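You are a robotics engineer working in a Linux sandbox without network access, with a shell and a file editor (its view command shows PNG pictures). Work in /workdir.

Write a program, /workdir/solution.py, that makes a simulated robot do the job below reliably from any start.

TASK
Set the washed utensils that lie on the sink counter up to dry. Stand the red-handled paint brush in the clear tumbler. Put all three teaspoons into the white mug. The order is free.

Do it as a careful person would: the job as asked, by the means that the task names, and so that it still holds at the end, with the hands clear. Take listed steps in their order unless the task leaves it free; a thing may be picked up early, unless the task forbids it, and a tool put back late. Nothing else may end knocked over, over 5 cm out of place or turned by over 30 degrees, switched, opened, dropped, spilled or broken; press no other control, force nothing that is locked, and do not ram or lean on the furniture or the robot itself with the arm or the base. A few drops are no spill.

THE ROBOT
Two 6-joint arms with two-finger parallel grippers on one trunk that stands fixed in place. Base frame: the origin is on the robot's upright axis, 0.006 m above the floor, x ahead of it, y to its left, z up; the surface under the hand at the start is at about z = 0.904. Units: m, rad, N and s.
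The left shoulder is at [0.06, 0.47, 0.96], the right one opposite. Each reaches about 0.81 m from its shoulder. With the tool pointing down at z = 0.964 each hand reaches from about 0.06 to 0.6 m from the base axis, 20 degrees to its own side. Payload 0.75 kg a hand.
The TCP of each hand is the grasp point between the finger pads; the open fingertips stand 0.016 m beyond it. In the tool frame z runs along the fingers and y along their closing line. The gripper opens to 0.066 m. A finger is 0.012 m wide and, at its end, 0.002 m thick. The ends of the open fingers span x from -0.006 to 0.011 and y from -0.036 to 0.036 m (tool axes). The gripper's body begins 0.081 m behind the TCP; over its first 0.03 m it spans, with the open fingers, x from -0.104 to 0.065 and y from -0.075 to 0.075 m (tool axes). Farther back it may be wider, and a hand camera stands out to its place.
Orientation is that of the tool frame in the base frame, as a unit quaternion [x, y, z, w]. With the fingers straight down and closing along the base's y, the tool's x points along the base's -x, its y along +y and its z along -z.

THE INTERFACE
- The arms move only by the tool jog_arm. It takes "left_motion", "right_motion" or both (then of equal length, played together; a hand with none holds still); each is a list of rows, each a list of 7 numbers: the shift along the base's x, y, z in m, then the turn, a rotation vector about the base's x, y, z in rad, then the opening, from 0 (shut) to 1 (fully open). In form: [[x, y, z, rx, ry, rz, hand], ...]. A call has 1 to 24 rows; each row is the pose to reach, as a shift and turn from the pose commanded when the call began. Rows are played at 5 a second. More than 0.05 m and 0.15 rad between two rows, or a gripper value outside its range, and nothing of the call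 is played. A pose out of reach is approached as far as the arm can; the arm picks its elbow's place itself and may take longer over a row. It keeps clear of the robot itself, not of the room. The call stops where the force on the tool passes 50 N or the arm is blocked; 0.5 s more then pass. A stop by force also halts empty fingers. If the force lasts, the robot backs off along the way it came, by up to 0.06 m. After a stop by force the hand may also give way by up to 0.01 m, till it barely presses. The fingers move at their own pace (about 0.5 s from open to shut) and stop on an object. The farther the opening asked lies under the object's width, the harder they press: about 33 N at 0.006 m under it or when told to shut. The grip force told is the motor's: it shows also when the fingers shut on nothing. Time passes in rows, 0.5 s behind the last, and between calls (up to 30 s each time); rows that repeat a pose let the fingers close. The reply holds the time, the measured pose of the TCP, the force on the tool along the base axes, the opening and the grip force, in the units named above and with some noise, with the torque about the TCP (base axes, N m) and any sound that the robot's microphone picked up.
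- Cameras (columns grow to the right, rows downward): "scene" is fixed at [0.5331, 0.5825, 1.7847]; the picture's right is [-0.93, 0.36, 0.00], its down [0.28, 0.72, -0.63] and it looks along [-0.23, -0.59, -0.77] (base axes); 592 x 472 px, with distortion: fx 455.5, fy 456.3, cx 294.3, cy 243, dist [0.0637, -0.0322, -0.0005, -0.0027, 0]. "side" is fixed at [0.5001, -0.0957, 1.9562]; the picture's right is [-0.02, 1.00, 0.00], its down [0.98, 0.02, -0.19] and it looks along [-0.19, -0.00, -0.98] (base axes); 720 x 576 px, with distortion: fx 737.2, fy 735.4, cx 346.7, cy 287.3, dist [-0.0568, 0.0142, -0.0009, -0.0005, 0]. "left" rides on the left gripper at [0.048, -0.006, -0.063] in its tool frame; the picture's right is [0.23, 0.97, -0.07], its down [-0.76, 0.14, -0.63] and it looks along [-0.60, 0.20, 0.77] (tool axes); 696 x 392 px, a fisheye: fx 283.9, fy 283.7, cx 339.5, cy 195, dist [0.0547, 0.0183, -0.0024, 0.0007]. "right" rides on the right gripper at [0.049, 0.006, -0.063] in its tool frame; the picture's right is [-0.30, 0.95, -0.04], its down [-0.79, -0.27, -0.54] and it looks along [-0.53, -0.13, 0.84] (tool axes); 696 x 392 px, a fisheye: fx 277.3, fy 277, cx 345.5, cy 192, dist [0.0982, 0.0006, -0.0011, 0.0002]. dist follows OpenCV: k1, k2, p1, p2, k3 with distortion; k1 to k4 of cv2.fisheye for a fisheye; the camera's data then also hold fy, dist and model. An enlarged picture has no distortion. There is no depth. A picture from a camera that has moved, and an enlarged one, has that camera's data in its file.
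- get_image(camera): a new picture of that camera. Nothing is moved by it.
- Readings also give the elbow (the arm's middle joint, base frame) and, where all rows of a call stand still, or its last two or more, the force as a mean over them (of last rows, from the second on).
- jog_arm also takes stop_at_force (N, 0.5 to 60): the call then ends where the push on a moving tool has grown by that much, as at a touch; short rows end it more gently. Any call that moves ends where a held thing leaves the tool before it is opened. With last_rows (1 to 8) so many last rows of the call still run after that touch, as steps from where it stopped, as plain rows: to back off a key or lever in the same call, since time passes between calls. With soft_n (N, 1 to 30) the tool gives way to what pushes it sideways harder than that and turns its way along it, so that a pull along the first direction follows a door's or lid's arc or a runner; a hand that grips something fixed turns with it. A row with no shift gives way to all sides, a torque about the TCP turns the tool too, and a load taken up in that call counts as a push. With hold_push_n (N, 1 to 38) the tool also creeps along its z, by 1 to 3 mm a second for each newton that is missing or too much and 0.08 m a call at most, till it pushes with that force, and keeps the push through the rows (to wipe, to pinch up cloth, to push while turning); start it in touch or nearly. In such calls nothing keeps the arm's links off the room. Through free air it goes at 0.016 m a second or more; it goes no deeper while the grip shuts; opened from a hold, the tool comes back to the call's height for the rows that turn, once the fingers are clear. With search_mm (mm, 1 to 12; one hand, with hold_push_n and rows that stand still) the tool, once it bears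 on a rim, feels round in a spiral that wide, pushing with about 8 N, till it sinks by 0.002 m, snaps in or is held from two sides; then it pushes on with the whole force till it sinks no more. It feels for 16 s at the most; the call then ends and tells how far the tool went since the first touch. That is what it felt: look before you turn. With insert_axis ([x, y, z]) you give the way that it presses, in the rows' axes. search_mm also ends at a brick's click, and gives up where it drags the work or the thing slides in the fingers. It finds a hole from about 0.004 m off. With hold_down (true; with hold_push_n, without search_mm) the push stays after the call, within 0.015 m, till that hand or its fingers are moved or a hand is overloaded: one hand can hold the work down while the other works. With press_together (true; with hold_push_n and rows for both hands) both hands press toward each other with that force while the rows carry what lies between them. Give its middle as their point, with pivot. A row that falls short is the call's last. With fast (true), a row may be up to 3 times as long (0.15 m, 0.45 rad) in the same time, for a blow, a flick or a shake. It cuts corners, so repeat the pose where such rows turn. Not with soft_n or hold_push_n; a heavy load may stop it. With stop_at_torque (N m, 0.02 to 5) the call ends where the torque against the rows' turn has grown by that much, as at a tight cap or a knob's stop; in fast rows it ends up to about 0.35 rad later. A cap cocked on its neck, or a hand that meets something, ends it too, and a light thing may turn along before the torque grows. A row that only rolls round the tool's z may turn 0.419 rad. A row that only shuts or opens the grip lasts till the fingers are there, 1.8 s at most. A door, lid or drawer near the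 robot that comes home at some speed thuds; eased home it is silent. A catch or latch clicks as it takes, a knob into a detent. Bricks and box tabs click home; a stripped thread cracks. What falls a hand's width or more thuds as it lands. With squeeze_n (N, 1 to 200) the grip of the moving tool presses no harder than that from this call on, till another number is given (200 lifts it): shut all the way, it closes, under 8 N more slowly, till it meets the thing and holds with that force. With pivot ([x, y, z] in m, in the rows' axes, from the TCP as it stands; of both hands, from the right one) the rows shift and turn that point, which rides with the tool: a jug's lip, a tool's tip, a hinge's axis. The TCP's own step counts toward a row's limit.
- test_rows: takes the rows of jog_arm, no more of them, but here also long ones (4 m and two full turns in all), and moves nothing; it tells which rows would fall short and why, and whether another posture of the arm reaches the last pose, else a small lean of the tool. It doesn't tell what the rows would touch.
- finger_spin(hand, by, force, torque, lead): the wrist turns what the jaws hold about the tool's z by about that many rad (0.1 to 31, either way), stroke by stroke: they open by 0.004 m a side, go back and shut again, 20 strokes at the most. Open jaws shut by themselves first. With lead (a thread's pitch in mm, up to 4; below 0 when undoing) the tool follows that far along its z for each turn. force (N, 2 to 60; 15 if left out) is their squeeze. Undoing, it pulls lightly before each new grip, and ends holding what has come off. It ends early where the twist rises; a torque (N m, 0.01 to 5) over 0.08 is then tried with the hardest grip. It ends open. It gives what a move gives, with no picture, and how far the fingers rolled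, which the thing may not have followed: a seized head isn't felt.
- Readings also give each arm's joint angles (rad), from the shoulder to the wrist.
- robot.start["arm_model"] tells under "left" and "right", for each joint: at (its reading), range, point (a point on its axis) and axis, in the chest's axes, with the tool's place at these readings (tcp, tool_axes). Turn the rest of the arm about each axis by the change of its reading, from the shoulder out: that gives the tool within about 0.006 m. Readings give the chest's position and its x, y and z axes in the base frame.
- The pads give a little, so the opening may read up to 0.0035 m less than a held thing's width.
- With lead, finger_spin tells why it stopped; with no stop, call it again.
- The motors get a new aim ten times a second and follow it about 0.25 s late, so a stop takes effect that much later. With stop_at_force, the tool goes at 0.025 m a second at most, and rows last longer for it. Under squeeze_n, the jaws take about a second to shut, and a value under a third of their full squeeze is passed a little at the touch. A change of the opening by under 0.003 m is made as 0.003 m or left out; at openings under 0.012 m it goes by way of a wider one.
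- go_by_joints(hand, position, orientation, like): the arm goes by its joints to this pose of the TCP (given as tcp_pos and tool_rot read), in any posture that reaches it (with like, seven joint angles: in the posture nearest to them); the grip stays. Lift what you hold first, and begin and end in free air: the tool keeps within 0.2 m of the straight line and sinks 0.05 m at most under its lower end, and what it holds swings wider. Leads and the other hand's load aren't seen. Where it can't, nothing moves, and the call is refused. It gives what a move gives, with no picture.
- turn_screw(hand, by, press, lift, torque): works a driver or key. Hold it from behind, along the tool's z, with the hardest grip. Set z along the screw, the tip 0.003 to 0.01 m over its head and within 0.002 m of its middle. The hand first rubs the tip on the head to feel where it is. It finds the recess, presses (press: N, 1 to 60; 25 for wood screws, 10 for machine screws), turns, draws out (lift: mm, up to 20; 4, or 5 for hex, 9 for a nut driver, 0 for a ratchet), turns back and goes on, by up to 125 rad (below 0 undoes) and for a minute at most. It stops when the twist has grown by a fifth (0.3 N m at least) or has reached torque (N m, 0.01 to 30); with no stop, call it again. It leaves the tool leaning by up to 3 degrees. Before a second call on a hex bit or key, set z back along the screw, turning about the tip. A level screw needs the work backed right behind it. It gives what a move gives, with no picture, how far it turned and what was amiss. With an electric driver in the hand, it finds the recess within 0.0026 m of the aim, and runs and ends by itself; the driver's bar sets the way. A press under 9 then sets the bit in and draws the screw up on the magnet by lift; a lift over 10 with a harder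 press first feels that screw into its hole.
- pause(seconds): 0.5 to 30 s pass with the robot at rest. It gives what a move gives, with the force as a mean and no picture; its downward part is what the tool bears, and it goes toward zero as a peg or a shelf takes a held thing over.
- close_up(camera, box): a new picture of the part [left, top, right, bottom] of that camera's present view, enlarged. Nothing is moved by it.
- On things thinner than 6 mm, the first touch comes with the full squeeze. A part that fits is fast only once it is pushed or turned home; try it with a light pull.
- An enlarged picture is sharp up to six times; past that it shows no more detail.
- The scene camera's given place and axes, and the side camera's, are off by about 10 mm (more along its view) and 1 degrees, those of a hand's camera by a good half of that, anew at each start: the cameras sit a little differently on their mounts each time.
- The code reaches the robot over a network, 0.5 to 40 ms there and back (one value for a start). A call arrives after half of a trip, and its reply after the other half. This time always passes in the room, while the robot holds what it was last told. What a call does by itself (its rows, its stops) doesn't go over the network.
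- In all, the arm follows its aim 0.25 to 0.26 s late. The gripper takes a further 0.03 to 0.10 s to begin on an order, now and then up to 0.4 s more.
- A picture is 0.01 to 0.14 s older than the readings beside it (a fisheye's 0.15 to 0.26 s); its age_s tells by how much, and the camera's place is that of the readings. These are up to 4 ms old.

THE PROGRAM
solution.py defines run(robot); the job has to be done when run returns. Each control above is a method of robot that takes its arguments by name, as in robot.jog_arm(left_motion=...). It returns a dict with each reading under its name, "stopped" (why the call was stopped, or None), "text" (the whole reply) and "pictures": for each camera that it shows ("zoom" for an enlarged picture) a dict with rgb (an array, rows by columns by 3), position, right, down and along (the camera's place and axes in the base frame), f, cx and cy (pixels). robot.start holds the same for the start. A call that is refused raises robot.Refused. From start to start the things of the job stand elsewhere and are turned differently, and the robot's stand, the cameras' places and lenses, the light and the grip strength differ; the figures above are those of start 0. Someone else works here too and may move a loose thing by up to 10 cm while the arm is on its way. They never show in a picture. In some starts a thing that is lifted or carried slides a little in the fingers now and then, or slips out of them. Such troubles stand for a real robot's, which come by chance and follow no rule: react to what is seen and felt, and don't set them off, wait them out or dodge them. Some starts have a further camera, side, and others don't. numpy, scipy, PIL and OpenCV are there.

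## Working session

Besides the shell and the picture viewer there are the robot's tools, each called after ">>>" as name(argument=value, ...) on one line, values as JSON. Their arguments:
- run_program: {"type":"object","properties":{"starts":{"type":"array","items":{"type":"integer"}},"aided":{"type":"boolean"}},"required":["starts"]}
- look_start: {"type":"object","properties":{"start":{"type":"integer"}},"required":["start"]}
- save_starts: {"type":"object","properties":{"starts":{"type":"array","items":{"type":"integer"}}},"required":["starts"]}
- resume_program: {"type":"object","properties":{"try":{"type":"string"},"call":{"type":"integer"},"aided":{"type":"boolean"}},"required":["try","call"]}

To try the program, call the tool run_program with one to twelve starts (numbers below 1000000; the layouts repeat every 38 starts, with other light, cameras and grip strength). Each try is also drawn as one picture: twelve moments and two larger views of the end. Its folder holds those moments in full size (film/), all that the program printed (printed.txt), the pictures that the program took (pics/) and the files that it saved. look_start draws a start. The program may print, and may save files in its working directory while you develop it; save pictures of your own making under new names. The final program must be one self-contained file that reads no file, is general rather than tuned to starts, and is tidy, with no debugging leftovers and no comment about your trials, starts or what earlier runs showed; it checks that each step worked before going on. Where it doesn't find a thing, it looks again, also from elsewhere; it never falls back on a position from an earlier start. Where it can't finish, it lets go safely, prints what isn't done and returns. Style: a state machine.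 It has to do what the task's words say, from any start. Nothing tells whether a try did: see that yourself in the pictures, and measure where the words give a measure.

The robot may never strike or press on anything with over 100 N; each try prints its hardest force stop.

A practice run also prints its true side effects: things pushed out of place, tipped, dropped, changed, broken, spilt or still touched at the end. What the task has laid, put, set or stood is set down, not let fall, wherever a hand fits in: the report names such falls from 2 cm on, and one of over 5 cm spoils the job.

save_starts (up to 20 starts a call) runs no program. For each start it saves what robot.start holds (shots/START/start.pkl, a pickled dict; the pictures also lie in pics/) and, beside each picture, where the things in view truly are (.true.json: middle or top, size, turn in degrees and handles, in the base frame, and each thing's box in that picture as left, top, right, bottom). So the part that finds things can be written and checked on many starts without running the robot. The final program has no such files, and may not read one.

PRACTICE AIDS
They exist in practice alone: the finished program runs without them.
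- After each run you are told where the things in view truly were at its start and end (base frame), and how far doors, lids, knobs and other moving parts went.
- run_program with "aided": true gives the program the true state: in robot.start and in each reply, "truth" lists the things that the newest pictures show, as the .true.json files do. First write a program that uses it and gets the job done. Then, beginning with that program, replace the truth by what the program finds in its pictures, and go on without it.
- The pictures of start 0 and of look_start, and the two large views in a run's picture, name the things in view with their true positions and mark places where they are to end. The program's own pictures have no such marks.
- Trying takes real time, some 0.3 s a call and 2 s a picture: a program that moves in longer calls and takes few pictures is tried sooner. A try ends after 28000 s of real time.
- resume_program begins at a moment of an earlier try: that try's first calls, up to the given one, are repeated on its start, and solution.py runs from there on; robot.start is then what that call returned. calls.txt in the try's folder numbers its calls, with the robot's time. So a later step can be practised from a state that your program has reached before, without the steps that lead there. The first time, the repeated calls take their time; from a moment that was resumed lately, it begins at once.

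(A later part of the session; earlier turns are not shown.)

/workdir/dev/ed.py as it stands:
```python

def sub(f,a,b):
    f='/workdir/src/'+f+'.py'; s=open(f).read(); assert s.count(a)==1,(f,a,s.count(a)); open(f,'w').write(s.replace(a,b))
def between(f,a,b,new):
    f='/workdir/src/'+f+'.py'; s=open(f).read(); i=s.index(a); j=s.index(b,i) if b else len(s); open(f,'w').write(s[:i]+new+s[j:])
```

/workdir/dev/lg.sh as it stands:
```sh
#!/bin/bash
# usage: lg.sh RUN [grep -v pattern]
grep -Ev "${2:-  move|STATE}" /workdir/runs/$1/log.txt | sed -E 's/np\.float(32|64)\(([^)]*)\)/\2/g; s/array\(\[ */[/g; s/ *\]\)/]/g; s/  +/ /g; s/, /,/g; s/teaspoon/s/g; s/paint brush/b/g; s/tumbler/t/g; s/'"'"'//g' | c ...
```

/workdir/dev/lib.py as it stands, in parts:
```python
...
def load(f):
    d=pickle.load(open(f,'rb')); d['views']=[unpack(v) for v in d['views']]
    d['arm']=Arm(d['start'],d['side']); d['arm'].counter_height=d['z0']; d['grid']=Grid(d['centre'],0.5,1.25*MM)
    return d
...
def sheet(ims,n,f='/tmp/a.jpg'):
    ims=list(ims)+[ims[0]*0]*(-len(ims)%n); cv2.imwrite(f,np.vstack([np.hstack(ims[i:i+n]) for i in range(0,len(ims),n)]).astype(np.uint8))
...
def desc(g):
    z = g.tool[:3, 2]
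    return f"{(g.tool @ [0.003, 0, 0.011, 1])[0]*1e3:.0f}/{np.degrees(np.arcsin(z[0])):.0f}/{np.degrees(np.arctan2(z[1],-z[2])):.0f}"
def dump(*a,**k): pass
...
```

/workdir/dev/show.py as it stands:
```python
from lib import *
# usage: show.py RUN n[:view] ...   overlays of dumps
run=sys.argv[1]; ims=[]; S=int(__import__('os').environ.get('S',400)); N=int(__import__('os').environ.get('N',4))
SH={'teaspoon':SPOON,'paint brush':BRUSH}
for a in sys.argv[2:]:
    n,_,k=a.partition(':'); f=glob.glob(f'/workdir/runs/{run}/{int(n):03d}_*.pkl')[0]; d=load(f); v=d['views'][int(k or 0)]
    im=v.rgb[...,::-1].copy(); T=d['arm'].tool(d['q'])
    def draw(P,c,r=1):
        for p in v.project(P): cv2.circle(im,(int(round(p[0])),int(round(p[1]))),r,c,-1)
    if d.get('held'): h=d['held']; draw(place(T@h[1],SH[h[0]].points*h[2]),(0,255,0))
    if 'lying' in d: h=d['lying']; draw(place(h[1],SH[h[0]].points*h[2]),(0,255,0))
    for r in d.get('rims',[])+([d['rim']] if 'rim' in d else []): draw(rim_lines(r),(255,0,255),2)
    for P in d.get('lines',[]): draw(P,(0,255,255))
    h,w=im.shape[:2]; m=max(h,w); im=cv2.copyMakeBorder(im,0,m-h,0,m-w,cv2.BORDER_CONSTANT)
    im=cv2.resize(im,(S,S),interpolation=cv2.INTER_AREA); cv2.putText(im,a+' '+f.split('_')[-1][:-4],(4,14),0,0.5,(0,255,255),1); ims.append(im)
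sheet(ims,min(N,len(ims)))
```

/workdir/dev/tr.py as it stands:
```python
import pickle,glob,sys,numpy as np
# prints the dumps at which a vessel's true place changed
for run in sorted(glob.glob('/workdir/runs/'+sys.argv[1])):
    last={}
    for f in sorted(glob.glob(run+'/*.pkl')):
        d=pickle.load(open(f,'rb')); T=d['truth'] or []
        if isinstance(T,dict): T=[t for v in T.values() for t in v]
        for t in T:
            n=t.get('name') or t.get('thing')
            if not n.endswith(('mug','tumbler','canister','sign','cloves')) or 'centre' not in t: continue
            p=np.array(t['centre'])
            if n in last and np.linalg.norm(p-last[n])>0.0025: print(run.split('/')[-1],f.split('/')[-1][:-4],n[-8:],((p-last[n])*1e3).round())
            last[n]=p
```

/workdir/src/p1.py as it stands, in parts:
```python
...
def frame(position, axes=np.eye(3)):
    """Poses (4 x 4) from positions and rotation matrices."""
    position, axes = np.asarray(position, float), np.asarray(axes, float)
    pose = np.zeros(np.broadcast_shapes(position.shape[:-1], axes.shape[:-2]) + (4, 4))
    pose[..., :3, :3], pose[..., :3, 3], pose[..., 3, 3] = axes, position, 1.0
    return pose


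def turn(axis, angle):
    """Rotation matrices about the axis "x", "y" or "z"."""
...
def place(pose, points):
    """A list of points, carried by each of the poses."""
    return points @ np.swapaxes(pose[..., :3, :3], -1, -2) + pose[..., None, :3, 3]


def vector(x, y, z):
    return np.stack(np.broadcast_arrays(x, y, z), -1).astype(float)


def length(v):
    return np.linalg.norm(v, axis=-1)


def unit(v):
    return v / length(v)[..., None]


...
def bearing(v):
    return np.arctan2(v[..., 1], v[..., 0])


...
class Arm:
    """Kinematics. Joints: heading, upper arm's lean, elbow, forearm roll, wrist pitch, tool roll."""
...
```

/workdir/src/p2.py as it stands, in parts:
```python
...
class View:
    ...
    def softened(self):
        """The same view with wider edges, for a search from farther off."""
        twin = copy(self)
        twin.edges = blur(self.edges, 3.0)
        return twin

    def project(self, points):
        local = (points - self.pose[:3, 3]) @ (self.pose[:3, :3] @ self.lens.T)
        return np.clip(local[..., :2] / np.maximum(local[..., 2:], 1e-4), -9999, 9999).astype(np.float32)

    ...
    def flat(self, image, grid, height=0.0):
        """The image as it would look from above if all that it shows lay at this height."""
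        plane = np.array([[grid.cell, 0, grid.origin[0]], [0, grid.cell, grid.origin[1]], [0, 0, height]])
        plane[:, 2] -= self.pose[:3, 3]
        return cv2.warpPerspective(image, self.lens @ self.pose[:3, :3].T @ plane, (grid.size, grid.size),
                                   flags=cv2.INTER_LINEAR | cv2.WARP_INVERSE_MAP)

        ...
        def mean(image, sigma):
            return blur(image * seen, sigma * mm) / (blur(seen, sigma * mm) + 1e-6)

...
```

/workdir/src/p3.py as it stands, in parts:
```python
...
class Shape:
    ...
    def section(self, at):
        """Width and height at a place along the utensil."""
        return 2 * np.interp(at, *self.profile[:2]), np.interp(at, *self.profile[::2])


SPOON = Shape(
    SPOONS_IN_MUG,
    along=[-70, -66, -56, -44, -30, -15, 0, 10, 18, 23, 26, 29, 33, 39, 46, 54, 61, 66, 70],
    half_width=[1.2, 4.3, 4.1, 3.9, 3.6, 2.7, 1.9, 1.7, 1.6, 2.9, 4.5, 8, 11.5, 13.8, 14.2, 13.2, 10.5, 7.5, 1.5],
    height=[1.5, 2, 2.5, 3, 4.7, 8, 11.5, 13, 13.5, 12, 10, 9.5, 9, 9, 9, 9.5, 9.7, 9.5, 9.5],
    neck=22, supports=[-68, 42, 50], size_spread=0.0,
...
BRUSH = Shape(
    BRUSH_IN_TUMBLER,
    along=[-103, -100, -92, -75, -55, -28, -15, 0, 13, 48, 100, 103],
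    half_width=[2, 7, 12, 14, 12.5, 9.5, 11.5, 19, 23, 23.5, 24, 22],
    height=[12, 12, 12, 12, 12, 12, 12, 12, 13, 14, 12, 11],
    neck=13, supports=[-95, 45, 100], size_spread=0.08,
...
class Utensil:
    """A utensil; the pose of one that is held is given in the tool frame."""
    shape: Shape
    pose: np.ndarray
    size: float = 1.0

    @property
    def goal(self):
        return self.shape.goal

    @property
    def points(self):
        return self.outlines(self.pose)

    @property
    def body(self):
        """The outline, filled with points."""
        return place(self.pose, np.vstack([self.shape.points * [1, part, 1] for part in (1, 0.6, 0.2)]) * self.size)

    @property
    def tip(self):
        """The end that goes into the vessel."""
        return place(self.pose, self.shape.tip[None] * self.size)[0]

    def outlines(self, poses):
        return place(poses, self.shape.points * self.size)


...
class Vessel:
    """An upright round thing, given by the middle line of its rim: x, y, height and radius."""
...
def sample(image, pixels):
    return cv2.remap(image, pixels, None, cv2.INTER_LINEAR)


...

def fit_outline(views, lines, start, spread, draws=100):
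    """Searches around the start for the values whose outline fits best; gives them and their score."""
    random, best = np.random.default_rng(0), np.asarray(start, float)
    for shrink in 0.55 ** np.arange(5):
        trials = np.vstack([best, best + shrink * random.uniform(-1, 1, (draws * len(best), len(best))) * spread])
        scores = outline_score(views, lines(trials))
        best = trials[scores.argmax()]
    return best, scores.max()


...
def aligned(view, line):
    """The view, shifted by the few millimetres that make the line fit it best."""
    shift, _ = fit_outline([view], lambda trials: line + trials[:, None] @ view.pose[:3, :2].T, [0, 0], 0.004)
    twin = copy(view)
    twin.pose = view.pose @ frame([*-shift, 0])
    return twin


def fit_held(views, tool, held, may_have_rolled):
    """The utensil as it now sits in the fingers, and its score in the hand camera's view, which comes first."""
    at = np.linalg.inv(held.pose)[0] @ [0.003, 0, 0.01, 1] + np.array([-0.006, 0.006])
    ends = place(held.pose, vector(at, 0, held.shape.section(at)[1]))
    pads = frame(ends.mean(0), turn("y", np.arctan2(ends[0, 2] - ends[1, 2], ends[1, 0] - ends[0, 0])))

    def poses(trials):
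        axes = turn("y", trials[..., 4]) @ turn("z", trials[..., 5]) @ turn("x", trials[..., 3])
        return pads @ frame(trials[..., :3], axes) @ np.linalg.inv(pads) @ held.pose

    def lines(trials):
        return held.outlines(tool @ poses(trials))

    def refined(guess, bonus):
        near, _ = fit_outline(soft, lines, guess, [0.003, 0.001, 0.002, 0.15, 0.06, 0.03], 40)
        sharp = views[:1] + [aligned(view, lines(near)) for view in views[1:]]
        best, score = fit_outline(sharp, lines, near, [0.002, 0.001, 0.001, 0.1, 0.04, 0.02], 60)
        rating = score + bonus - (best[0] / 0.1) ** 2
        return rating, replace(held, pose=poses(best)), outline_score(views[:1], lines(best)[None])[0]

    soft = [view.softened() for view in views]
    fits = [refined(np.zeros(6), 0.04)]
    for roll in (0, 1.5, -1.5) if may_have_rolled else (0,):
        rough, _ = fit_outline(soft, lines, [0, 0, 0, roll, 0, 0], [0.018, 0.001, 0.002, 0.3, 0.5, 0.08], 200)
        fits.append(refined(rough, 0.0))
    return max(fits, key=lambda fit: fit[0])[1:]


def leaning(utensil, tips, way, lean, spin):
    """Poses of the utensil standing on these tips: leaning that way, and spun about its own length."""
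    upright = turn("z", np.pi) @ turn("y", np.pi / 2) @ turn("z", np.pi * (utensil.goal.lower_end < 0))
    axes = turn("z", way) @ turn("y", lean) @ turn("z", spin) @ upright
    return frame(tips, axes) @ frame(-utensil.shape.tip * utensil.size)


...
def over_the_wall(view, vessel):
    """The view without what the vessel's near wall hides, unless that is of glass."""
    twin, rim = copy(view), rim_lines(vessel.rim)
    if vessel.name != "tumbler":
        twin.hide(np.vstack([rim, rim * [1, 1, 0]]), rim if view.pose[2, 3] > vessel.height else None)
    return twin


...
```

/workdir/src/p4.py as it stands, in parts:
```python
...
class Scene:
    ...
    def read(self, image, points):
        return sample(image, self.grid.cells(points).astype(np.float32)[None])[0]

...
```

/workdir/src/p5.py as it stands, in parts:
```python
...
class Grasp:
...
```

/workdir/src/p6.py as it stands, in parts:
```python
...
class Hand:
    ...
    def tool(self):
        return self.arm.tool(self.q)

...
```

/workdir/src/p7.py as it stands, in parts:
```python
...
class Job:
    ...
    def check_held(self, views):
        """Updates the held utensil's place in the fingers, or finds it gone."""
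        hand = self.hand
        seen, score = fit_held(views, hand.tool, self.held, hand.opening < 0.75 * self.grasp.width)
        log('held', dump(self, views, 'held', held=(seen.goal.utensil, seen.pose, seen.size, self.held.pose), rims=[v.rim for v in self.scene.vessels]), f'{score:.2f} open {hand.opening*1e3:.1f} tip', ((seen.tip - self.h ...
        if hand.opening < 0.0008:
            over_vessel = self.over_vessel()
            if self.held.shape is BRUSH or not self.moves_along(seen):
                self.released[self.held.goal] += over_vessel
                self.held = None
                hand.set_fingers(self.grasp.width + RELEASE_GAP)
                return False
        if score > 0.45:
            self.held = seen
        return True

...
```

```bash
cd /workdir/dev; cat > t45.py <<'E'
from lib import *
fs=sorted(glob.glob('/workdir/runs/02[0148]_*/*bottom.pkl')+glob.glob('/workdir/runs/01[68]_*/*bottom.pkl'))[::-1][int(sys.argv[1])::2]; t0=time.time(); rows=[]
for f in fs:
    d=load(f); T=d['arm'].tool(d['q']); br=d['held'][0][0]=='p'; u=Utensil(BRUSH if br else SPOON,*d['held'][1:3]); ves=Vessel('tumbler' if br else 'mug',d['rim'],set())
    seen,sc=fit_held([over_the_wall(v,ves) for v in d['views']],T,u,False); tip=place(T,seen.tip[None])[0]
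    r=[sc,length(seen.tip-u.tip)*1e3,length((tip-ves.centre)[:2])*1e3,tip[2]*1e3]; rows.append(r)
    if sc<0.35 or r[1]>25 or r[2]>42 or r[3]>45: print(f.split('/')[-2][1:].replace('start',''),f[-14:-11],'b' if br else 's','%.1f'%(d['opening']*1e3),'%.2f %.0f r%.0f z%.0f'%tuple(r),flush=True)
    if time.time()-t0>300: break
print(len(rows),np.percentile(rows,[5,50,95],0).round(2).tolist())
E
export OMP_NUM_THREADS=1; (python3 t45.py 0 >/tmp/o0 & python3 t45.py 1 >/tmp/o1; wait); tail -22 /tmp/o0; tail -22 /tmp/o1; W=150 ./lg.sh 024_start39 '  move|  rim|STATE (CAR|AIM|CHO|APP|INS|REL)|spoons' | sed -n '42,90p'
```

```text
21_39 027 s 6.1 0.00 74 r43 z53
21_38 012 s 6.5 0.23 3 r19 z22
20_63 029 s 5.6 0.22 35 r19 z35
20_51 021 s 5.9 0.17 30 r6 z18
20_47 034 s 6.2 0.56 26 r7 z26
20_47 019 s 1.7 0.30 2 r19 z22
18_37 013 s 6.3 0.24 4 r17 z16
18_36 010 s 6.4 0.01 89 r64 z46
18_34 028 s 1.9 0.10 24 r7 z33
18_31 010 s 6.8 0.18 6 r16 z19
18_29 013 s 5.9 0.36 22 r42 z36
18_28 014 s 6.6 0.13 9 r22 z18
18_0 010 s 6.9 0.22 6 r23 z23
16_25 010 s 5.5 0.26 4 r20 z22
16_24 013 s 5.9 0.30 13 r25 z28
16_23 016 s 6.2 0.27 8 r15 z16
16_22 015 s 1.7 0.20 9 r24 z20
16_21 014 s 6.2 0.23 2 r22 z15
16_18 015 s 6.5 0.13 5 r25 z23
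16_17 015 s 5.9 0.18 51 r27 z37
16_16 010 s 6.6 0.23 6 r13 z19
85 [[0.0, 1.12, 9.81, 10.03], [0.43, 4.81, 19.18, 18.82], [0.72, 53.1, 42.14, 44.62]]
18_28 008 s 6.2 0.26 2 r23 z6
18_27 019 s 5.6 0.28 45 r27 z34
18_27 006 s 6.2 0.18 2 r21 z12
18_0 015 s 6.4 0.11 2 r20 z28
18_0 005 s 6.3 0.12 0 r18 z14
16_25 005 s 6.9 0.02 59 r33 z29
16_24 021 s 5.6 0.14 8 r23 z33
16_24 005 s 5.9 0.18 3 r21 z8
16_23 021 s 2.0 0.00 47 r27 z25
16_23 008 s 5.7 0.16 2 r20 z6
16_22 022 s 5.6 0.16 8 r21 z30
16_22 007 s 6.9 0.06 52 r28 z22
16_21 025 s 5.4 0.15 2 r21 z24
16_21 005 s 6.4 0.17 6 r14 z10
16_20 008 s 6.2 0.34 8 r17 z5
16_18 024 s 5.6 0.24 6 r22 z32
16_18 005 s 6.5 0.23 5 r24 z5
16_17 023 s 5.9 0.10 47 r22 z43
16_17 007 s 5.3 0.00 11 r11 z11
16_16 015 s 5.3 0.21 17 r7 z34
16_16 005 s 6.3 0.26 3 r12 z14
85 [[0.0, 1.42, 11.24, 6.02], [0.21, 6.35, 19.44, 21.4], [0.68, 68.41, 61.39, 53.8]]
 506 held 17 0.82 open 1.7 tip [-1. -1. -2.] roll -80
 517 bottom 18 0.0017 [-1. -1. -1.]
 523 STATE SURVEY 149
 584 survey 19 [(b,[0.467,-0.15]),(s,[0.684,-0.085])] [s,s] [(jar,[0.748,0.059]),(mug,[0.543,0.1]),(t,[0.604,-0.286])]
 586 plans [(10.7,PULL-27/18/-42,-22/10/0)]
 605 hover 20 0.89 [ 0.1 -0.4]
 605 STATE PULL 170
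 621 STATE SURVEY 175
 687 survey 21 [(b,[0.468,-0.15]),(s,[0.636,-0.115])] [s,s] [(jar,[0.75,0.06]),(mug,[0.543,0.1]),(t,[0.605,-0.286])]
 688 plans [(9.3,-12/20/-21,-22/10/0)]
 732 hover 22 0.64 [ 0.6 -1.8]
 732 STATE GRASP 197
 761 shut 2.0 19.5 tip 1.4 off [-1.8 -0.9 0.1]
 766 held 23 0.65 open 2.0 tip [39. 14. 27.] roll -78
 766 STATE SET_DOWN 210
 790 held 24 0.54 open 2.0 tip [-13. 2. -36.] roll -43
 790 STATE SET_DOWN 214
 807 held 25 0.62 open 2.0 tip [-8. 1. 25.] roll -77
 807 STATE SET_DOWN 218
 825 held 26 0.76 open 2.0 tip [ -1. 3. -24.] roll -75
 825 STATE SET_DOWN 222
 832 held 27 0.67 open 2.0 tip [-19. -5. -2.] roll -80
 832 STATE SET_DOWN 225
 845 held 28 0.74 open 2.0 tip [ 4. 2. 12.] roll -78
 845 STATE SET_DOWN 228
 851 held 29 0.82 open 2.0 tip [5. 2. 0.] roll -73
 851 bare 0.0
 869 laid 0.29 [ 7.3 -0.5]
 869 STATE SURVEY 238
 928 survey 30 [(b,[0.468,-0.15]),(s,[0.559,-0.125])] [s,s] [(jar,[0.75 ,0.059]),(mug,[0.544,0.103]),(t,[0.615,-0.283])]
 929 plans [(4.3,-22/-0/-14,None),(9.9,-5/-0/-14,-12/20/0)]
 957 hover 31 0.71 [-0.3 0.2]
 957 STATE GRASP 259
 973 shut 2.0 19.6 tip 1.0 off [-1.7 0.5 -0.4]
 978 held 32 0.83 open 2.0 tip [ -2. -27. 18.] roll 70
 978 carry (3.0,[-0.146,-0.031,-0.989])
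 996 held 33 0.83 open 2.0 tip [2. 2. 8.] roll 72
 996 carry (1.7,[-0.27 ,0.12 ,-0.955])
 1005 held 34 0.78 open 2.0 tip [ -0. 7. -42.] roll 77
 1005 carry (7.4,[-0.149,0. ,-0.989])
 1015 held 35 0.86 open 2.0 tip [ 1. 4. -22.] roll 67
 1015 carry (10.2,[-0.146,-0.031,-0.989])
 1020 held 36 0.76 open 2.0 tip [ -7. 4. -42.] roll 81
 1020 carry None
 1020 STATE SET_DOWN 281
 1032 held 37 0.69 open 1.7 tip [-6. 3. -6.] roll 84
 1032 bare 0.0
 1048 laid 0.17 [ 9.6 -5.6]
 1048 STATE SURVEY 290
```

```bash
cd /workdir/dev; awk '$5>=0.5' /tmp/o0 /tmp/o1 | head; python3 tr.py '024_*'; S=330 N=4 python3 show.py 024_start39 33:0 34:0 35:0 36:0 33:1 34:1 35:1 36:1 23:0 23:1 24:0 24:1
```

```text
24_74 010 s 6.7 0.71 84 r87 z77
20_47 034 s 6.2 0.56 26 r7 z26
85 [[0.0, 1.12, 9.81, 10.03], [0.43, 4.81, 19.18, 18.82], [0.72, 53.1, 42.14, 44.62]]
24_50 022 s 6.4 0.71 73 r83 z76
21_41 010 s 6.0 0.72 81 r81 z75
21_40 018 s 5.6 0.52 60 r72 z57
85 [[0.0, 1.42, 11.24, 6.02], [0.21, 6.35, 19.44, 21.4], [0.68, 68.41, 61.39, 53.8]]
024_start39 024_held tumbler [11.  3.  0.]
024_start50 031_survey tumbler [-3. -2.  0.]
024_start62 027_bottom pped mug [ 0. -8.  0.]
024_start62 036_survey tumbler [59. 37. -6.]
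024_start74 015_bottom pped mug [0. 3. 0.]
```

View /tmp/a.jpg

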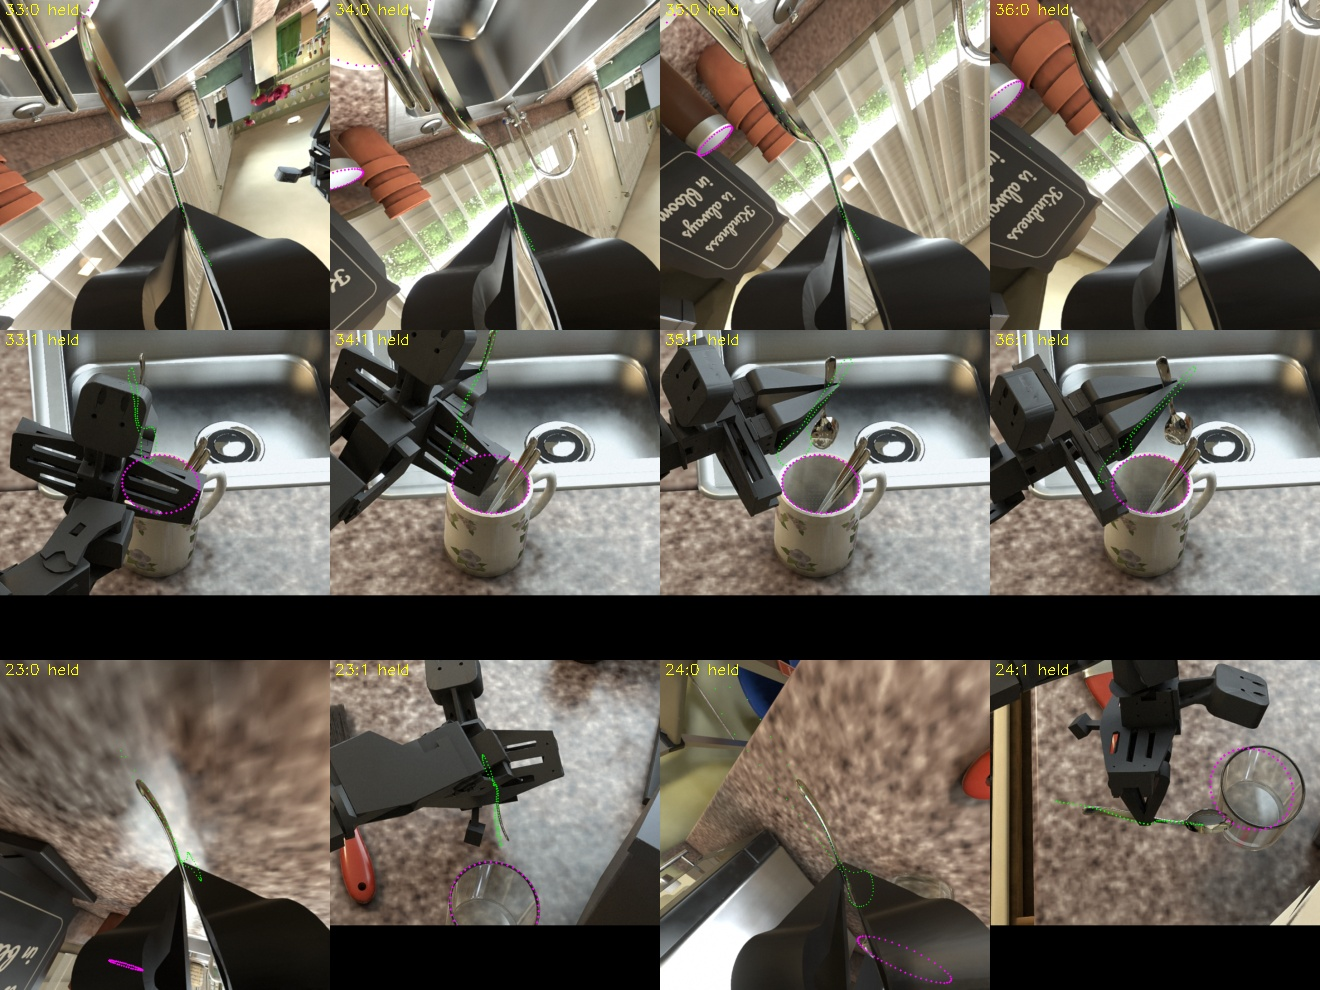

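```bash
cd /workdir/dev; cat > t46.py <<'E'
# builds chains of held dumps with the true tip and tail in my frame
from lib import *
def things(d):
    T=d['truth'] or []
    if isinstance(T,dict): T=[t for v in T.values() for t in v]
    return T
chains=[]
for run in sorted(glob.glob('/workdir/runs/02[0148]_*')+glob.glob('/workdir/runs/01[568]_*')):
    known={}; chain=None
    for f in sorted(glob.glob(run+'/*.pkl')):
        d=pickle.load(open(f,'rb'))
        for t in things(d):
            if t['name'].endswith(('mug','tumbler')): known[t['name']]=t
        if f.endswith('hover.pkl'): chain=[]; chains.append(chain)
        if not f.endswith('held.pkl') or chain is None or d['opening']<0.001: continue
        arm=Arm(d['start'],d['side']); arm.counter_height=d['z0']; T=arm.tool(d['q']); true=None
        if len(known)==2 and len(d['rims'])>=2:
            A=np.array([t['centre'][:2] for t in known.values()]); R=np.array(d['rims'])[:,:2]
            B=R[length(A[:,None]-R).argmin(1)]; z0=np.mean([t['foot_top_z'][0] for t in known.values()])
            if abs(length(A[0]-A[1])-length(B[0]-B[1]))<0.006 and length(A-B).max()<0.06:
                M=frame([*B.mean(0),0],turn('z',bearing(B[1]-B[0])-bearing(A[1]-A[0])))@frame([*-A.mean(0),-z0])
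                c=[place(M,np.array([t['centre'],t['handles'][0]])) for t in things(d) if t['name']==d['held'][0] and t.get('handles')]
                c=[x for x in c if length(x[0]-T[:3,3])<0.055]
                if c: true=place(np.linalg.inv(T),min(c,key=lambda x:length(x[0]-T[:3,3])))
        chain.append((f,true,d['opening'],d['held']))
chains=[c for c in chains if c]; pickle.dump(chains,open('chains.pkl','wb'))
print(len(chains),sum(x[1] is not None for c in chains for x in c),sum(len(c) for c in chains))
for kind,lo,hi in(('teaspoon',0.004,0.012),('teaspoon',0,0.004),('paint brush',0.04,0.06)):
    P=np.array([place(np.linalg.inv(x[3][1]),x[1]).ravel() for c in chains for x in c if x[1] is not None and x[3][0]==kind and lo<x[2]<hi])*1e3
    if len(P): print(kind,len(P),np.median(P,0).round(1),P.std(0).round(1))
E
python3 t46.py; python3 - <<'E'
import pickle
T=pickle.load(open('/workdir/runs/024_start39/035_held.pkl','rb'))['truth']
if isinstance(T,dict): T=[t for v in T.values() for t in v]
print([t for t in T if t['name']=='teaspoon'])
E
```

```text
323 199 715
teaspoon 122 [ -1.7  -5.8   7.4 -21.1  -5.6   7.5] [ 7.8 10.5  5.8  7.8 10.5  5.9]
teaspoon 40 [ -5.    2.6  14.2 -23.4   0.1  14.2] [ 9.  11.5  9.3  7.9 13.4  9.2]
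paint brush 35 [  2.9  -0.9  10.4 -60.   -0.7  12.1] [5.7 6.3 1.8 5.8 5.4 2.5]
[{'name': 'teaspoon', 'centre': [0.568, 0.099, 0.98], 'size': [0.14, 0.029, 0.014], 'yaw': -142.0, 'tilt': 62, 'foot_top_z': [0.915, 1.045], 'handles': [[0.575, 0.105, 0.997]]}, {'name': 'teaspoon', 'centre': [0.565, 0.089, 0.978], 'size': [0.14, 0.029, 0.014], 'yaw': -148.0, 'tilt': 58, 'foot_top_z': [0.914, 1.041], 'handles': [[0.574, 0.095, 0.994]]}, {'name': 'teaspoon', 'centre': [0.555, 0.096, 1.106], 'size': [0.14, 0.029, 0.014], 'yaw': 70.0, 'tilt': 82, 'foot_top_z': [1.034, 1.177], 'handles': [[0.554, 0.093, 1.125]]}]
```

```bash
cd /workdir/dev; python3 - <<'E'
s=open('t46.py').read()
a=s.index("        for t in things(d):\n"); b=s.index("        if f.endswith('hover.pkl')")
s=s[:a]+'''        if not d['views']: continue
        sc=[v for v in d['views'] if v['camera']=='scene']
        if sc: C=sc[0]['pose']@np.linalg.inv(sc[0]['told'])
        if f.endswith('001_survey.pkl'):
            U=[t for t in things(d) if t['name'] in('teaspoon','paint brush','tumbler')]; A=np.array([t['centre'][:2] for t in U]); M0=None
            R=np.array([(l[0]+l[40])[:2]/2 for l in d['lines']]+[r[:2] for r in d['rims']])
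            best=9
            for i,j in product(range(len(A)),range(len(R))) if len(A)>=3 else []:
                if length(A[i]-R[j])>0.07: continue
                B=R[length(A[:,None]-A[i]+R[j]-R).argmin(1)]; a,b=(A-A.mean(0))@[1,1j],(B-B.mean(0))@[1,1j]; th=np.angle((b*a.conj()).sum()); e=np.abs(a*np.exp(1j*th)-b).max()
                if e<min(best,0.004): best=e; M0=np.linalg.inv(C)@frame([*B.mean(0),0],turn('z',th))@frame([*-A.mean(0),-U[0]['foot_top_z'][0]])
'''+s[b:]
a=s.index("        if len(known)==2"); b=s.index("                c=[place")
s=s[:a]+"        if M0 is not None:\n                M=C@M0\n"+s[b:]
open('t46.py','w').write(s)
E
python3 t46.py
```

```text
323 699 715
teaspoon 453 [ -0.2   0.1   7.  -19.6  -0.    7. ] [3.5 1.4 3.2 3.8 1.3 2.6]
teaspoon 79 [ -2.   -0.5   7.5 -21.6   1.2   7. ] [9.9 5.1 2.3 9.6 4.9 2.5]
paint brush 149 [  2.1   0.1  10.7 -59.5   0.1  12. ] [2.2 1.4 2.5 2.5 1.5 3.7]
```

```bash
cd /workdir/dev; cat > t47.py <<'E'
# replays chains of held dumps: t47.py variant side(0/1)
from lib import *
import os
var,side=sys.argv[1],int(sys.argv[2])
if var!='base': exec(open('var_'+var+'.py').read())
C=pickle.load(open('chains.pkl','rb')); C=[c for c in C if all(x[1] is not None for x in c) and '/020_' not in c[0][0]]
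rolled=[c for c in C if min(x[2] for x in c)<0.004]; brush=[c for c in C if c[0][3][0][0]=='p']; flat=[c for c in C if min(x[2] for x in c)>=0.004 and c[0][3][0][0]=='t']
res={}
for name,G in (('rolled',rolled),('flat',flat[::6]),('brush',brush[::3])):
    if name[0] not in os.environ.get('G','rfb'): continue
    E=[];t0=time.time()
    for c in G:
        h=c[0][3]; br=h[0][0]=='p'; u=Utensil(BRUSH if br else SPOON,h[3],h[2]); w=u.size*u.shape.section(np.linalg.inv(u.pose)[0]@[0.003,0,0.01,1])[0]
        for f,true,op,_ in c:
            d=load(f); V=[v for v in d['views'] if side or v.camera!='side']; T=d['arm'].tool(d['q'])
            seen,sc=fit_held(V,T,u,op<0.75*w); jump=length(seen.tip-u.tip)
            if sc>0.45: u=seen
            tt=true[0]+(-0.103*u.size if br else 0.07)*unit(true[0]-true[1]); mine=place(u.pose,vector(-0.103*u.size if br else 0.07,0,0.007)[None])[0]
            E.append((length(tt-mine)*1e3,f[14:-9],sc,jump*1e3,((tt-mine)*1e3).round()))
    e=np.array([x[0] for x in E]); res[name]=E
    print(var,side,name,len(e),'err',np.percentile(e,[50,75,90,100]).round(0),'>15:',(e>15).sum(),'jumps>8:',sum(x[3]>8 for x in E),'low:',sum(x[2]<0.45 for x in E),'%.1fs'%((time.time()-t0)/len(e)),flush=True)
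pickle.dump(res,open(f'/tmp/res_{var}{side}.pkl','wb'))
E
cat > var_zero.py <<'E'
_os=outline_score
def parts(views, lines):
    total, seen = 0.0, 0.0
    for view in views:
        pixels = view.project(lines)
        middle, (dx, dy) = (pixels[:, 1:] + pixels[:, :-1]) / 2, np.moveaxis(np.diff(pixels, axis=1), -1, 0)
        edges = sample(view.edges, middle)
        along = (edges[..., 0] * (dx * dx - dy * dy) + edges[..., 1] * 2 * dx * dy) / (dx * dx + dy * dy + 1e-6)
        total, seen = total + along.mean(1), seen + sample(view.clear, middle).mean(1)
    return total,seen
def outline_score(views,lines):
    return _os(views,lines) if len(lines)==1 else parts(views,lines)[0]/(0.6*len(views))
E
export OMP_NUM_THREADS=1; (python3 t47.py base 0 & python3 t47.py zero 0; wait)
```

```text
base 0 rolled 64 err [17. 29. 44. 90.] >15: 37 jumps>8: 49 low: 0 0.4s
zero 0 rolled 64 err [17. 29. 44. 90.] >15: 37 jumps>8: 49 low: 0 0.4s
zero 0 flat 71 err [ 4.  5.  7. 27.] >15: 2 jumps>8: 6 low: 0 0.2s
base 0 flat 71 err [ 4.  5.  7. 27.] >15: 2 jumps>8: 6 low: 0 0.2s
zero 0 brush 52 err [ 7. 11. 12. 17.] >15: 2 jumps>8: 21 low: 0 0.2s
base 0 brush 52 err [ 7. 11. 12. 17.] >15: 2 jumps>8: 21 low: 0 0.2s
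```

```bash
cd /workdir/dev; sed -i "s/^if var!='base': exec(open('var_'+var+'.py').read())/import lib\nif var!='base': exec(open('var_'+var+'.py').read(),lib.__dict__); fit_held=lib.fit_held/" t47.py; export OMP_NUM_THREADS=1; (python3 t47.py base 1 >/tmp/o0 & (python3 t47.py zero 0; python3 t47.py zero 1) >/tmp/o1; wait); cat /tmp/o0 /tmp/o1
cat > t48.py <<'E'
# true pose overlays of rolled spoons in the hand view
from lib import *
C=pickle.load(open('chains.pkl','rb')); ims=[]
X=[c[min(1,len(c)-1)] for c in C if all(x[1] is not None and x[2]<0.004 for x in c) and '/020_' not in c[0][0]]
print(len(X),len([c for c in C if c[0][3][0][0]=='t']))
for f,true,op,h in X[::3][:8]:
    d=load(f); v=d['views'][0]; T=d['arm'].tool(d['q']); im=v.rgb[...,::-1].copy()
    for p in v.project(place(T@h[1],SPOON.points)): cv2.circle(im,(int(p[0]),int(p[1])),2,(0,255,0),-1)
    a=unit(true[0]-true[1])
    for p in v.project(place(T,true[0]+np.linspace(-.07,.07,15)[:,None]*a)): cv2.circle(im,(int(p[0]),int(p[1])),3,(0,0,255),-1)
    H,W=im.shape[:2]; ims.append(cv2.resize(im[:int(.75*H),int(.15*W):int(.75*W)],(360,450),interpolation=cv2.INTER_AREA))
print(H,W); sheet(ims,4)
E
python3 t48.py
```

```text
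base 1 rolled 64 err [15. 30. 45. 90.] >15: 32 jumps>8: 48 low: 1 0.4s
base 1 flat 71 err [4. 5. 6. 9.] >15: 0 jumps>8: 2 low: 0 0.2s
base 1 brush 52 err [ 7. 10. 12. 17.] >15: 1 jumps>8: 18 low: 1 0.3s
zero 0 rolled 64 err [31. 62. 85. 96.] >15: 42 jumps>8: 37 low: 1 0.4s
zero 0 flat 71 err [ 4.  5.  7. 63.] >15: 4 jumps>8: 9 low: 0 0.2s
zero 0 brush 52 err [ 9. 11. 12. 16.] >15: 2 jumps>8: 24 low: 0 0.2s
zero 1 rolled 64 err [26. 62. 82. 94.] >15: 41 jumps>8: 41 low: 2 0.4s
zero 1 flat 71 err [ 3.  5.  6. 10.] >15: 0 jumps>8: 2 low: 0 0.2s
zero 1 brush 52 err [ 9. 11. 12. 17.] >15: 2 jumps>8: 27 low: 0 0.3s
16 250
696 696
```

View /tmp/a.jpg

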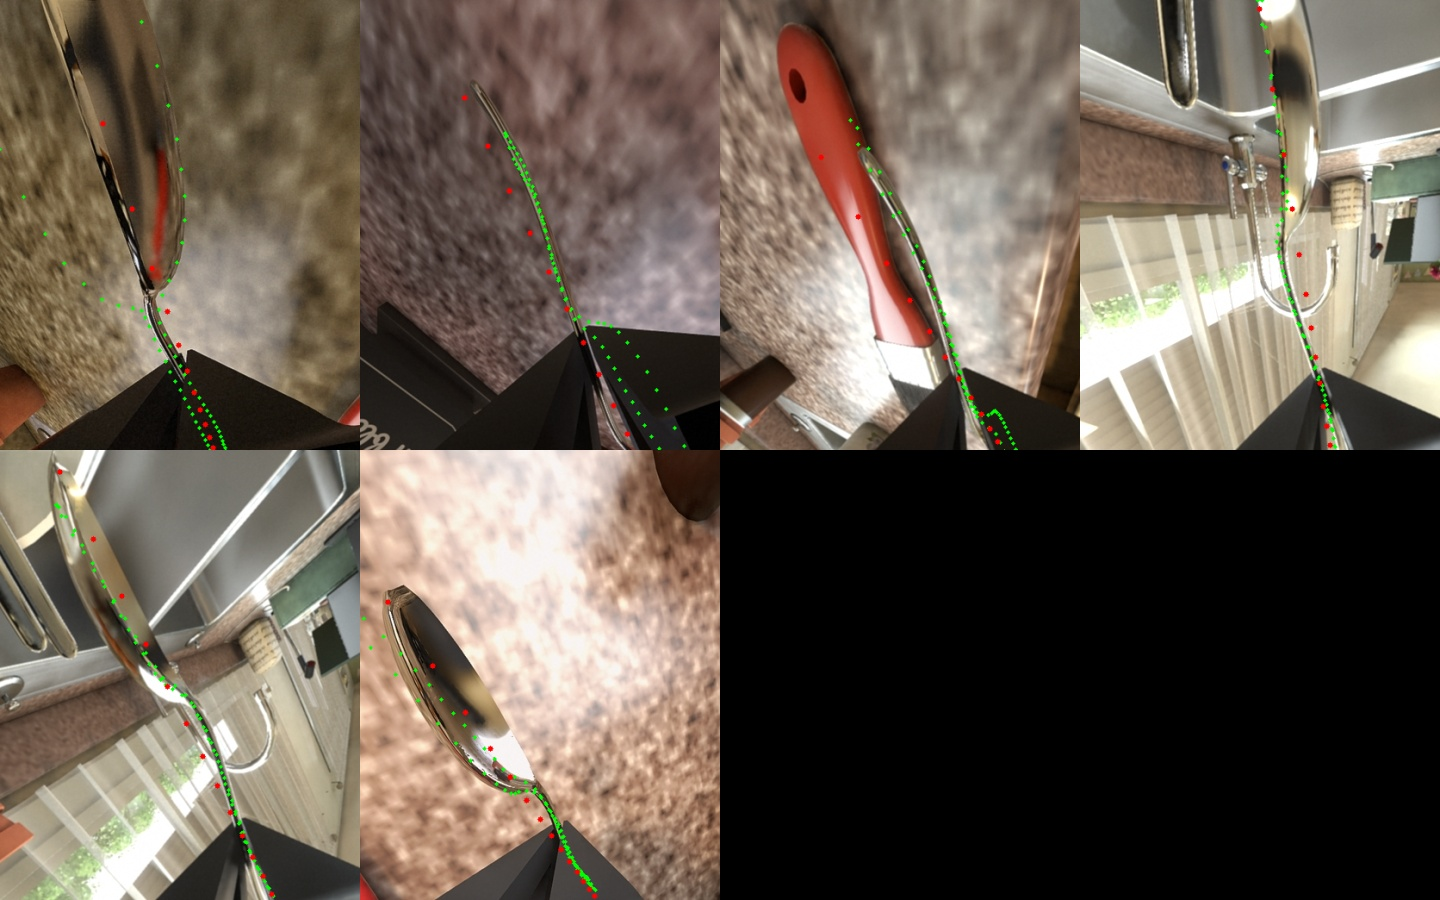

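```bash
cd /workdir/dev; cat > t49.py <<'E'
from lib import *
C=pickle.load(open('chains.pkl','rb')); C=[c for c in C if all(x[1] is not None for x in c) and '/020_' not in c[0][0]]
from collections import Counter
n=Counter(); r=Counter(); big=[]
for c in C:
    h=c[0][3]; br=h[0][0]=='p'; g=desc(Grasp(np.linalg.inv(h[3]),0,0)); k=abs(int(g.split('/')[2])); rolled=min(x[2] for x in c)<0.004; out=[]; M=0
    for f,true,op,_ in c:
        t=place(np.linalg.inv(h[3]),true); a=unit(t[0]-t[1]); v=(t[0,0]*1e3,np.degrees(np.arcsin(a[2])),np.degrees(np.arcsin(a[1])))
        s='%.0f/%.0f/%.0f'%v; M=max(M,abs(v[0]),abs(v[1]))
        if not out or np.abs(np.subtract(v,last)).max()>3.5: out.append('[%.1f] '%(op*1e3)+s); last=v
    if not br: n[k]+=1; r[k]+=rolled
    line=' '.join([c[0][0][15:-9].replace('start',''),g,'::',*out])
    if rolled: print(line)
    elif M>9: big.append(line)
print({k:(r[k],n[k]) for k in sorted(n)}); print(len(big)); print('\n'.join(big[:25]))
E
python3 t49.py
```

```text
15_9/017 -5/-10/21 :: [2.2] -0/2/-12
15_9/022 -22/-0/0 :: [6.0] -1/3/2 [1.9] -2/2/9
16_4/013 -6/-20/14 :: [2.0] 1/5/-10
16_4/016 -22/10/7 :: [2.3] -2/3/-10
16_4/024 -5/-10/-21 :: [2.2] -1/6/11
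18_34/012 -23/20/-0 :: [6.2] -0/0/-0 [1.6] 1/-4/-8
21_39/033 -22/10/7 :: [2.0] -0/3/-10
21_39/038 -22/-0/21 :: [2.0] 1/2/-11 [1.7] -5/2/-10
21_39/043 -5/20/-42 :: [2.3] -5/3/13
21_39/047 -12/10/-14 :: [2.0] -2/3/10
21_46/018 -5/-10/-28 :: [2.5] 2/3/9
24_39/014 -22/10/0 :: [1.7] 3/9/-7
24_39/023 -12/20/-21 :: [2.0] -0/3/10 [2.0] -1/3/14 [2.0] 0/1/10
24_39/032 -22/-0/-14 :: [2.0] -0/3/7 [2.0] -0/-5/7
24_39/040 -22/-0/-21 :: [2.0] 1/0/10 [2.0] 1/-6/7
24_46/019 -5/-20/-35 :: [2.5] 4/3/16
24_46/023 -12/20/-7 :: [2.0] -1/6/11 [2.0] -3/8/8
24_50/016 -5/-10/-21 :: [2.2] -2/4/9
{0: (3, 141), 7: (3, 45), 14: (3, 17), 21: (6, 13), 28: (1, 1), 35: (1, 1), 42: (1, 1)}
3
15_14/019 -22/10/0 :: [6.4] 1/-1/4 [6.4] -2/13/-0
16_22/028 28/-20/0 :: [48.5] 2/1/1 [48.5] 10/0/1
21_46/022 -12/30/0 :: [5.5] 2/-1/1 [5.7] 1/14/1
```

```bash
cd /workdir/dev; cp -r ../src ../src_v028; python3 - <<'E'
from ed import *
sub('p3','def fit_outline(views, lines, start, spread, draws=100):','def fit_outline(views, lines, start, spread, draws=100, doubt=lambda trials: 0.0):')
sub('p3','''        scores = outline_score(views, lines(trials))
        best = trials''','''        scores = outline_score(views, lines(trials)) - doubt(trials)
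        best = trials''')
sub('p3','''    size: float = 1.0

    @property
    def goal''','''    size: float = 1.0
    slip: tuple = (0.0,) * 6    # how far it has shifted and turned in the fingers

    @property
    def goal''')
between('p3','def fit_held(','def leaning(','''def fit_held(views, tool, held, grasp, opening):
    """The utensil as it now sits in the fingers, and its score in the hand camera's view, which comes first.

    One that has rolled onto its edge shows little of its outline, so large slips are believed less then.
    """
    meant, may_have_rolled = np.linalg.inv(grasp.tool), opening < 0.75 * grasp.width
    at = grasp.tool[0] @ [0.003, 0, 0.01, 1] + np.array([-0.006, 0.006])
    ends = place(meant, vector(at, 0, held.shape.section(at)[1]))
    pads = frame(ends.mean(0), turn("y", np.arctan2(ends[0, 2] - ends[1, 2], ends[1, 0] - ends[0, 0])))

    def poses(slips):
        axes = turn("y", slips[..., 4]) @ turn("z", slips[..., 5]) @ turn("x", slips[..., 3])
        return pads @ frame(slips[..., :3], axes) @ np.linalg.inv(pads) @ meant

    def lines(slips):
        return held.outlines(tool @ poses(slips))

    def doubt(slips):
        return (K_ROLLED if may_have_rolled else 1) * ((slips / SCALES) ** 2).sum(-1)

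    def refined(guess, bonus):
        near, _ = fit_outline(soft, lines, guess, [0.003, 0.001, 0.002, 0.15, 0.06, 0.03], 40, doubt)
        sharp = views[:1] + [aligned(view, lines(near)) for view in views[1:]]
        best, rating = fit_outline(sharp, lines, near, [0.002, 0.001, 0.001, 0.1, 0.04, 0.02], 60, doubt)
        return rating + bonus, best

    soft = [view.softened() for view in views]
    fits = [refined(held.slip, 0.04)]
    for roll in (0, 1.5, -1.5) if may_have_rolled else (0,):
        rough, _ = fit_outline(soft, lines, [0, 0, 0, roll, 0, 0], [0.018, 0.001, 0.002, 0.3, 0.4, 0.08], 200, doubt)
        fits.append(refined(rough, 0.0))
    slip = max(fits, key=lambda fit: fit[0])[1]
    return replace(held, pose=poses(slip), slip=slip), outline_score(views[:1], lines(slip)[None])[0]


''')
sub('p7','fit_held(views, hand.tool, self.held, hand.opening < 0.75 * self.grasp.width)','fit_held(views, hand.tool, self.held, self.grasp, hand.opening)')
s=open('t47.py').read()
s=s.replace("if var!='base': exec(open('var_'+var+'.py').read(),lib.__dict__); fit_held=lib.fit_held","exec(os.environ.get('X',''),lib.__dict__)").replace("fit_held(V,T,u,op<0.75*w)","fit_held(V,T,u,Grasp(np.linalg.inv(h[3]),w,0),op)")
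s=s.replace("('flat',flat[::6]),('brush',brush[::3])","('flat',flat[::6]),('brush',brush[::3]),('slid',[c for c in C if c[0][0][15:-9] in('15_start14/019','16_start22/028','21_start46/022')])")
open('t47.py','w').write(s)
E
export OMP_NUM_THREADS=1
for X in 'K_ROLLED=8;SCALES=np.array([.1,.03,.03,np.inf,1.6,1.])' 'K_ROLLED=10;SCALES=np.array([.07,.015,.015,np.inf,1.1,.6])' 'K_ROLLED=25;SCALES=np.array([.1,.03,.02,np.inf,1.6,1.])'; do export X; echo $X; (python3 t47.py a 0 >/tmp/o0 & python3 t47.py a 1 >/tmp/o1; wait); cat /tmp/o0 /tmp/o1; done
```

```text
K_ROLLED=8;SCALES=np.array([.1,.03,.03,np.inf,1.6,1.])
a 0 rolled 64 err [ 8. 11. 14. 34.] >15: 4 jumps>8: 23 low: 0 0.4s
a 0 flat 71 err [ 3.  5.  6. 14.] >15: 0 jumps>8: 4 low: 0 0.2s
a 0 brush 52 err [ 7.  9. 11. 16.] >15: 2 jumps>8: 16 low: 0 0.2s
a 1 rolled 64 err [ 7. 11. 14. 34.] >15: 5 jumps>8: 26 low: 0 0.4s
a 1 flat 71 err [ 3.  5.  6. 14.] >15: 0 jumps>8: 5 low: 0 0.2s
a 1 brush 52 err [ 6.  9. 10. 13.] >15: 0 jumps>8: 15 low: 1 0.3s
K_ROLLED=10;SCALES=np.array([.07,.015,.015,np.inf,1.1,.6])
a 0 rolled 64 err [ 8. 12. 18. 33.] >15: 11 jumps>8: 20 low: 1 0.4s
a 0 flat 71 err [ 3.  5.  6. 20.] >15: 1 jumps>8: 5 low: 0 0.2s
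a 0 brush 52 err [ 6.  8. 10. 13.] >15: 0 jumps>8: 13 low: 0 0.2s
a 1 rolled 64 err [ 8. 12. 18. 36.] >15: 11 jumps>8: 20 low: 0 0.4s
a 1 flat 71 err [3. 5. 6. 7.] >15: 0 jumps>8: 3 low: 0 0.2s
a 1 brush 52 err [ 5.  8. 10. 12.] >15: 0 jumps>8: 12 low: 0 0.2s
K_ROLLED=25;SCALES=np.array([.1,.03,.02,np.inf,1.6,1.])
a 0 rolled 64 err [ 8. 11. 17. 34.] >15: 11 jumps>8: 22 low: 1 0.3s
a 0 flat 71 err [ 3.  5.  6. 12.] >15: 0 jumps>8: 4 low: 0 0.2s
a 0 brush 52 err [ 6.  8. 11. 16.] >15: 1 jumps>8: 15 low: 0 0.2s
a 1 rolled 64 err [ 8. 11. 17. 35.] >15: 12 jumps>8: 21 low: 1 0.4s
a 1 flat 71 err [ 3.  5.  6. 12.] >15: 0 jumps>8: 4 low: 0 0.2s
a 1 brush 52 err [ 6.  8. 10. 12.] >15: 0 jumps>8: 13 low: 0 0.3s
```

```bash
cd /workdir/dev; python3 - <<'E'
from ed import *
sub('p3','''        return (K_ROLLED if may_have_rolled else 1) * ((slips / SCALES) ** 2).sum(-1)''','''        off_square = np.sin(2 * slips) / 2
        return (K_ROLLED if may_have_rolled else 1) * ((off_square / SCALES) ** 2).sum(-1)''')
E
export OMP_NUM_THREADS=1 G=rfbs
show(){ python3 -c "
import pickle
r=pickle.load(open('/tmp/res_$1.pkl','rb'))
for k in r:
  for x in r[k]:
    if x[0]>15 or k=='slid' and x[0]>7: print('  ',k,x[1],'%.2f'%x[2],x[4])"; }
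(X='K_ROLLED=8;SCALES=np.array([.1,.03,.025,3,1.6,1.])' python3 t47.py a 0 >/tmp/o0 & X='K_ROLLED=12;SCALES=np.array([.1,.05,.025,2.5,1.6,1.6])' python3 t47.py b 0 >/tmp/o1; wait); cat /tmp/o0; show a0; cat /tmp/o1; show b0
```

```text
a 0 rolled 64 err [ 8. 11. 15. 33.] >15: 5 jumps>8: 25 low: 1 0.3s
a 0 flat 71 err [ 3.  5.  6. 15.] >15: 1 jumps>8: 4 low: 0 0.2s
a 0 brush 52 err [ 7.  9. 10. 16.] >15: 1 jumps>8: 15 low: 0 0.2s
a 0 slid 11 err [ 7. 11. 12. 15.] >15: 0 jumps>8: 4 low: 0 0.2s
   rolled 018_start34/015 0.76 [-5. -7. 32.]
   rolled 018_start34/016 0.78 [-5. -3. 28.]
   rolled 024_start39/037 0.83 [-2.  5. 17.]
   rolled 024_start39/043 0.84 [-2.  6. 23.]
   rolled 024_start39/044 0.84 [-3. -1. 20.]
   flat 018_start0/008 0.77 [  1.   0. -15.]
   brush 015_start4/025 0.58 [  3.   0. -15.]
   slid 016_start22/028 0.80 [  3.   2. -11.]
   slid 016_start22/029 0.55 [-6.  2.  4.]
   slid 016_start22/030 0.61 [ -3.   4. -11.]
   slid 016_start22/031 0.70 [ -6.   5. -12.]
   slid 021_start46/023 0.61 [ 6.  6. -7.]
b 0 rolled 64 err [ 8. 12. 18. 35.] >15: 10 jumps>8: 24 low: 0 0.3s
b 0 flat 71 err [ 3.  5.  6. 15.] >15: 1 jumps>8: 4 low: 0 0.2s
b 0 brush 52 err [ 7.  9. 10. 18.] >15: 2 jumps>8: 16 low: 0 0.2s
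b 0 slid 11 err [ 7. 11. 12. 15.] >15: 0 jumps>8: 4 low: 0 0.2s
   rolled 015_start9/023 0.80 [-2.  0. 22.]
   rolled 018_start34/015 0.72 [-6. -6. 34.]
   rolled 018_start34/016 0.76 [-6. -3. 32.]
   rolled 024_start39/033 0.80 [-2.  2. 18.]
   rolled 024_start39/035 0.81 [-2.  1. 22.]
   rolled 024_start39/036 0.84 [-1.  4. 16.]
   rolled 024_start39/037 0.85 [-2.  4. 18.]
   rolled 024_start39/042 0.83 [-2.  2. 17.]
   rolled 024_start39/043 0.82 [-1.  6. 18.]
   rolled 024_start39/044 0.83 [-2. -1. 18.]
   flat 018_start0/008 0.77 [  1.   0. -15.]
   brush 015_start4/025 0.57 [  4.   0. -16.]
   brush 016_start22/026 0.63 [ -7.   8. -15.]
   slid 016_start22/028 0.80 [  3.   2. -11.]
   slid 016_start22/029 0.55 [-6.  2.  4.]
   slid 016_start22/030 0.61 [ -3.   4. -11.]
   slid 016_start22/031 0.68 [ -6.   5. -13.]
   slid 021_start46/023 0.61 [ 6.  6. -6.]
```

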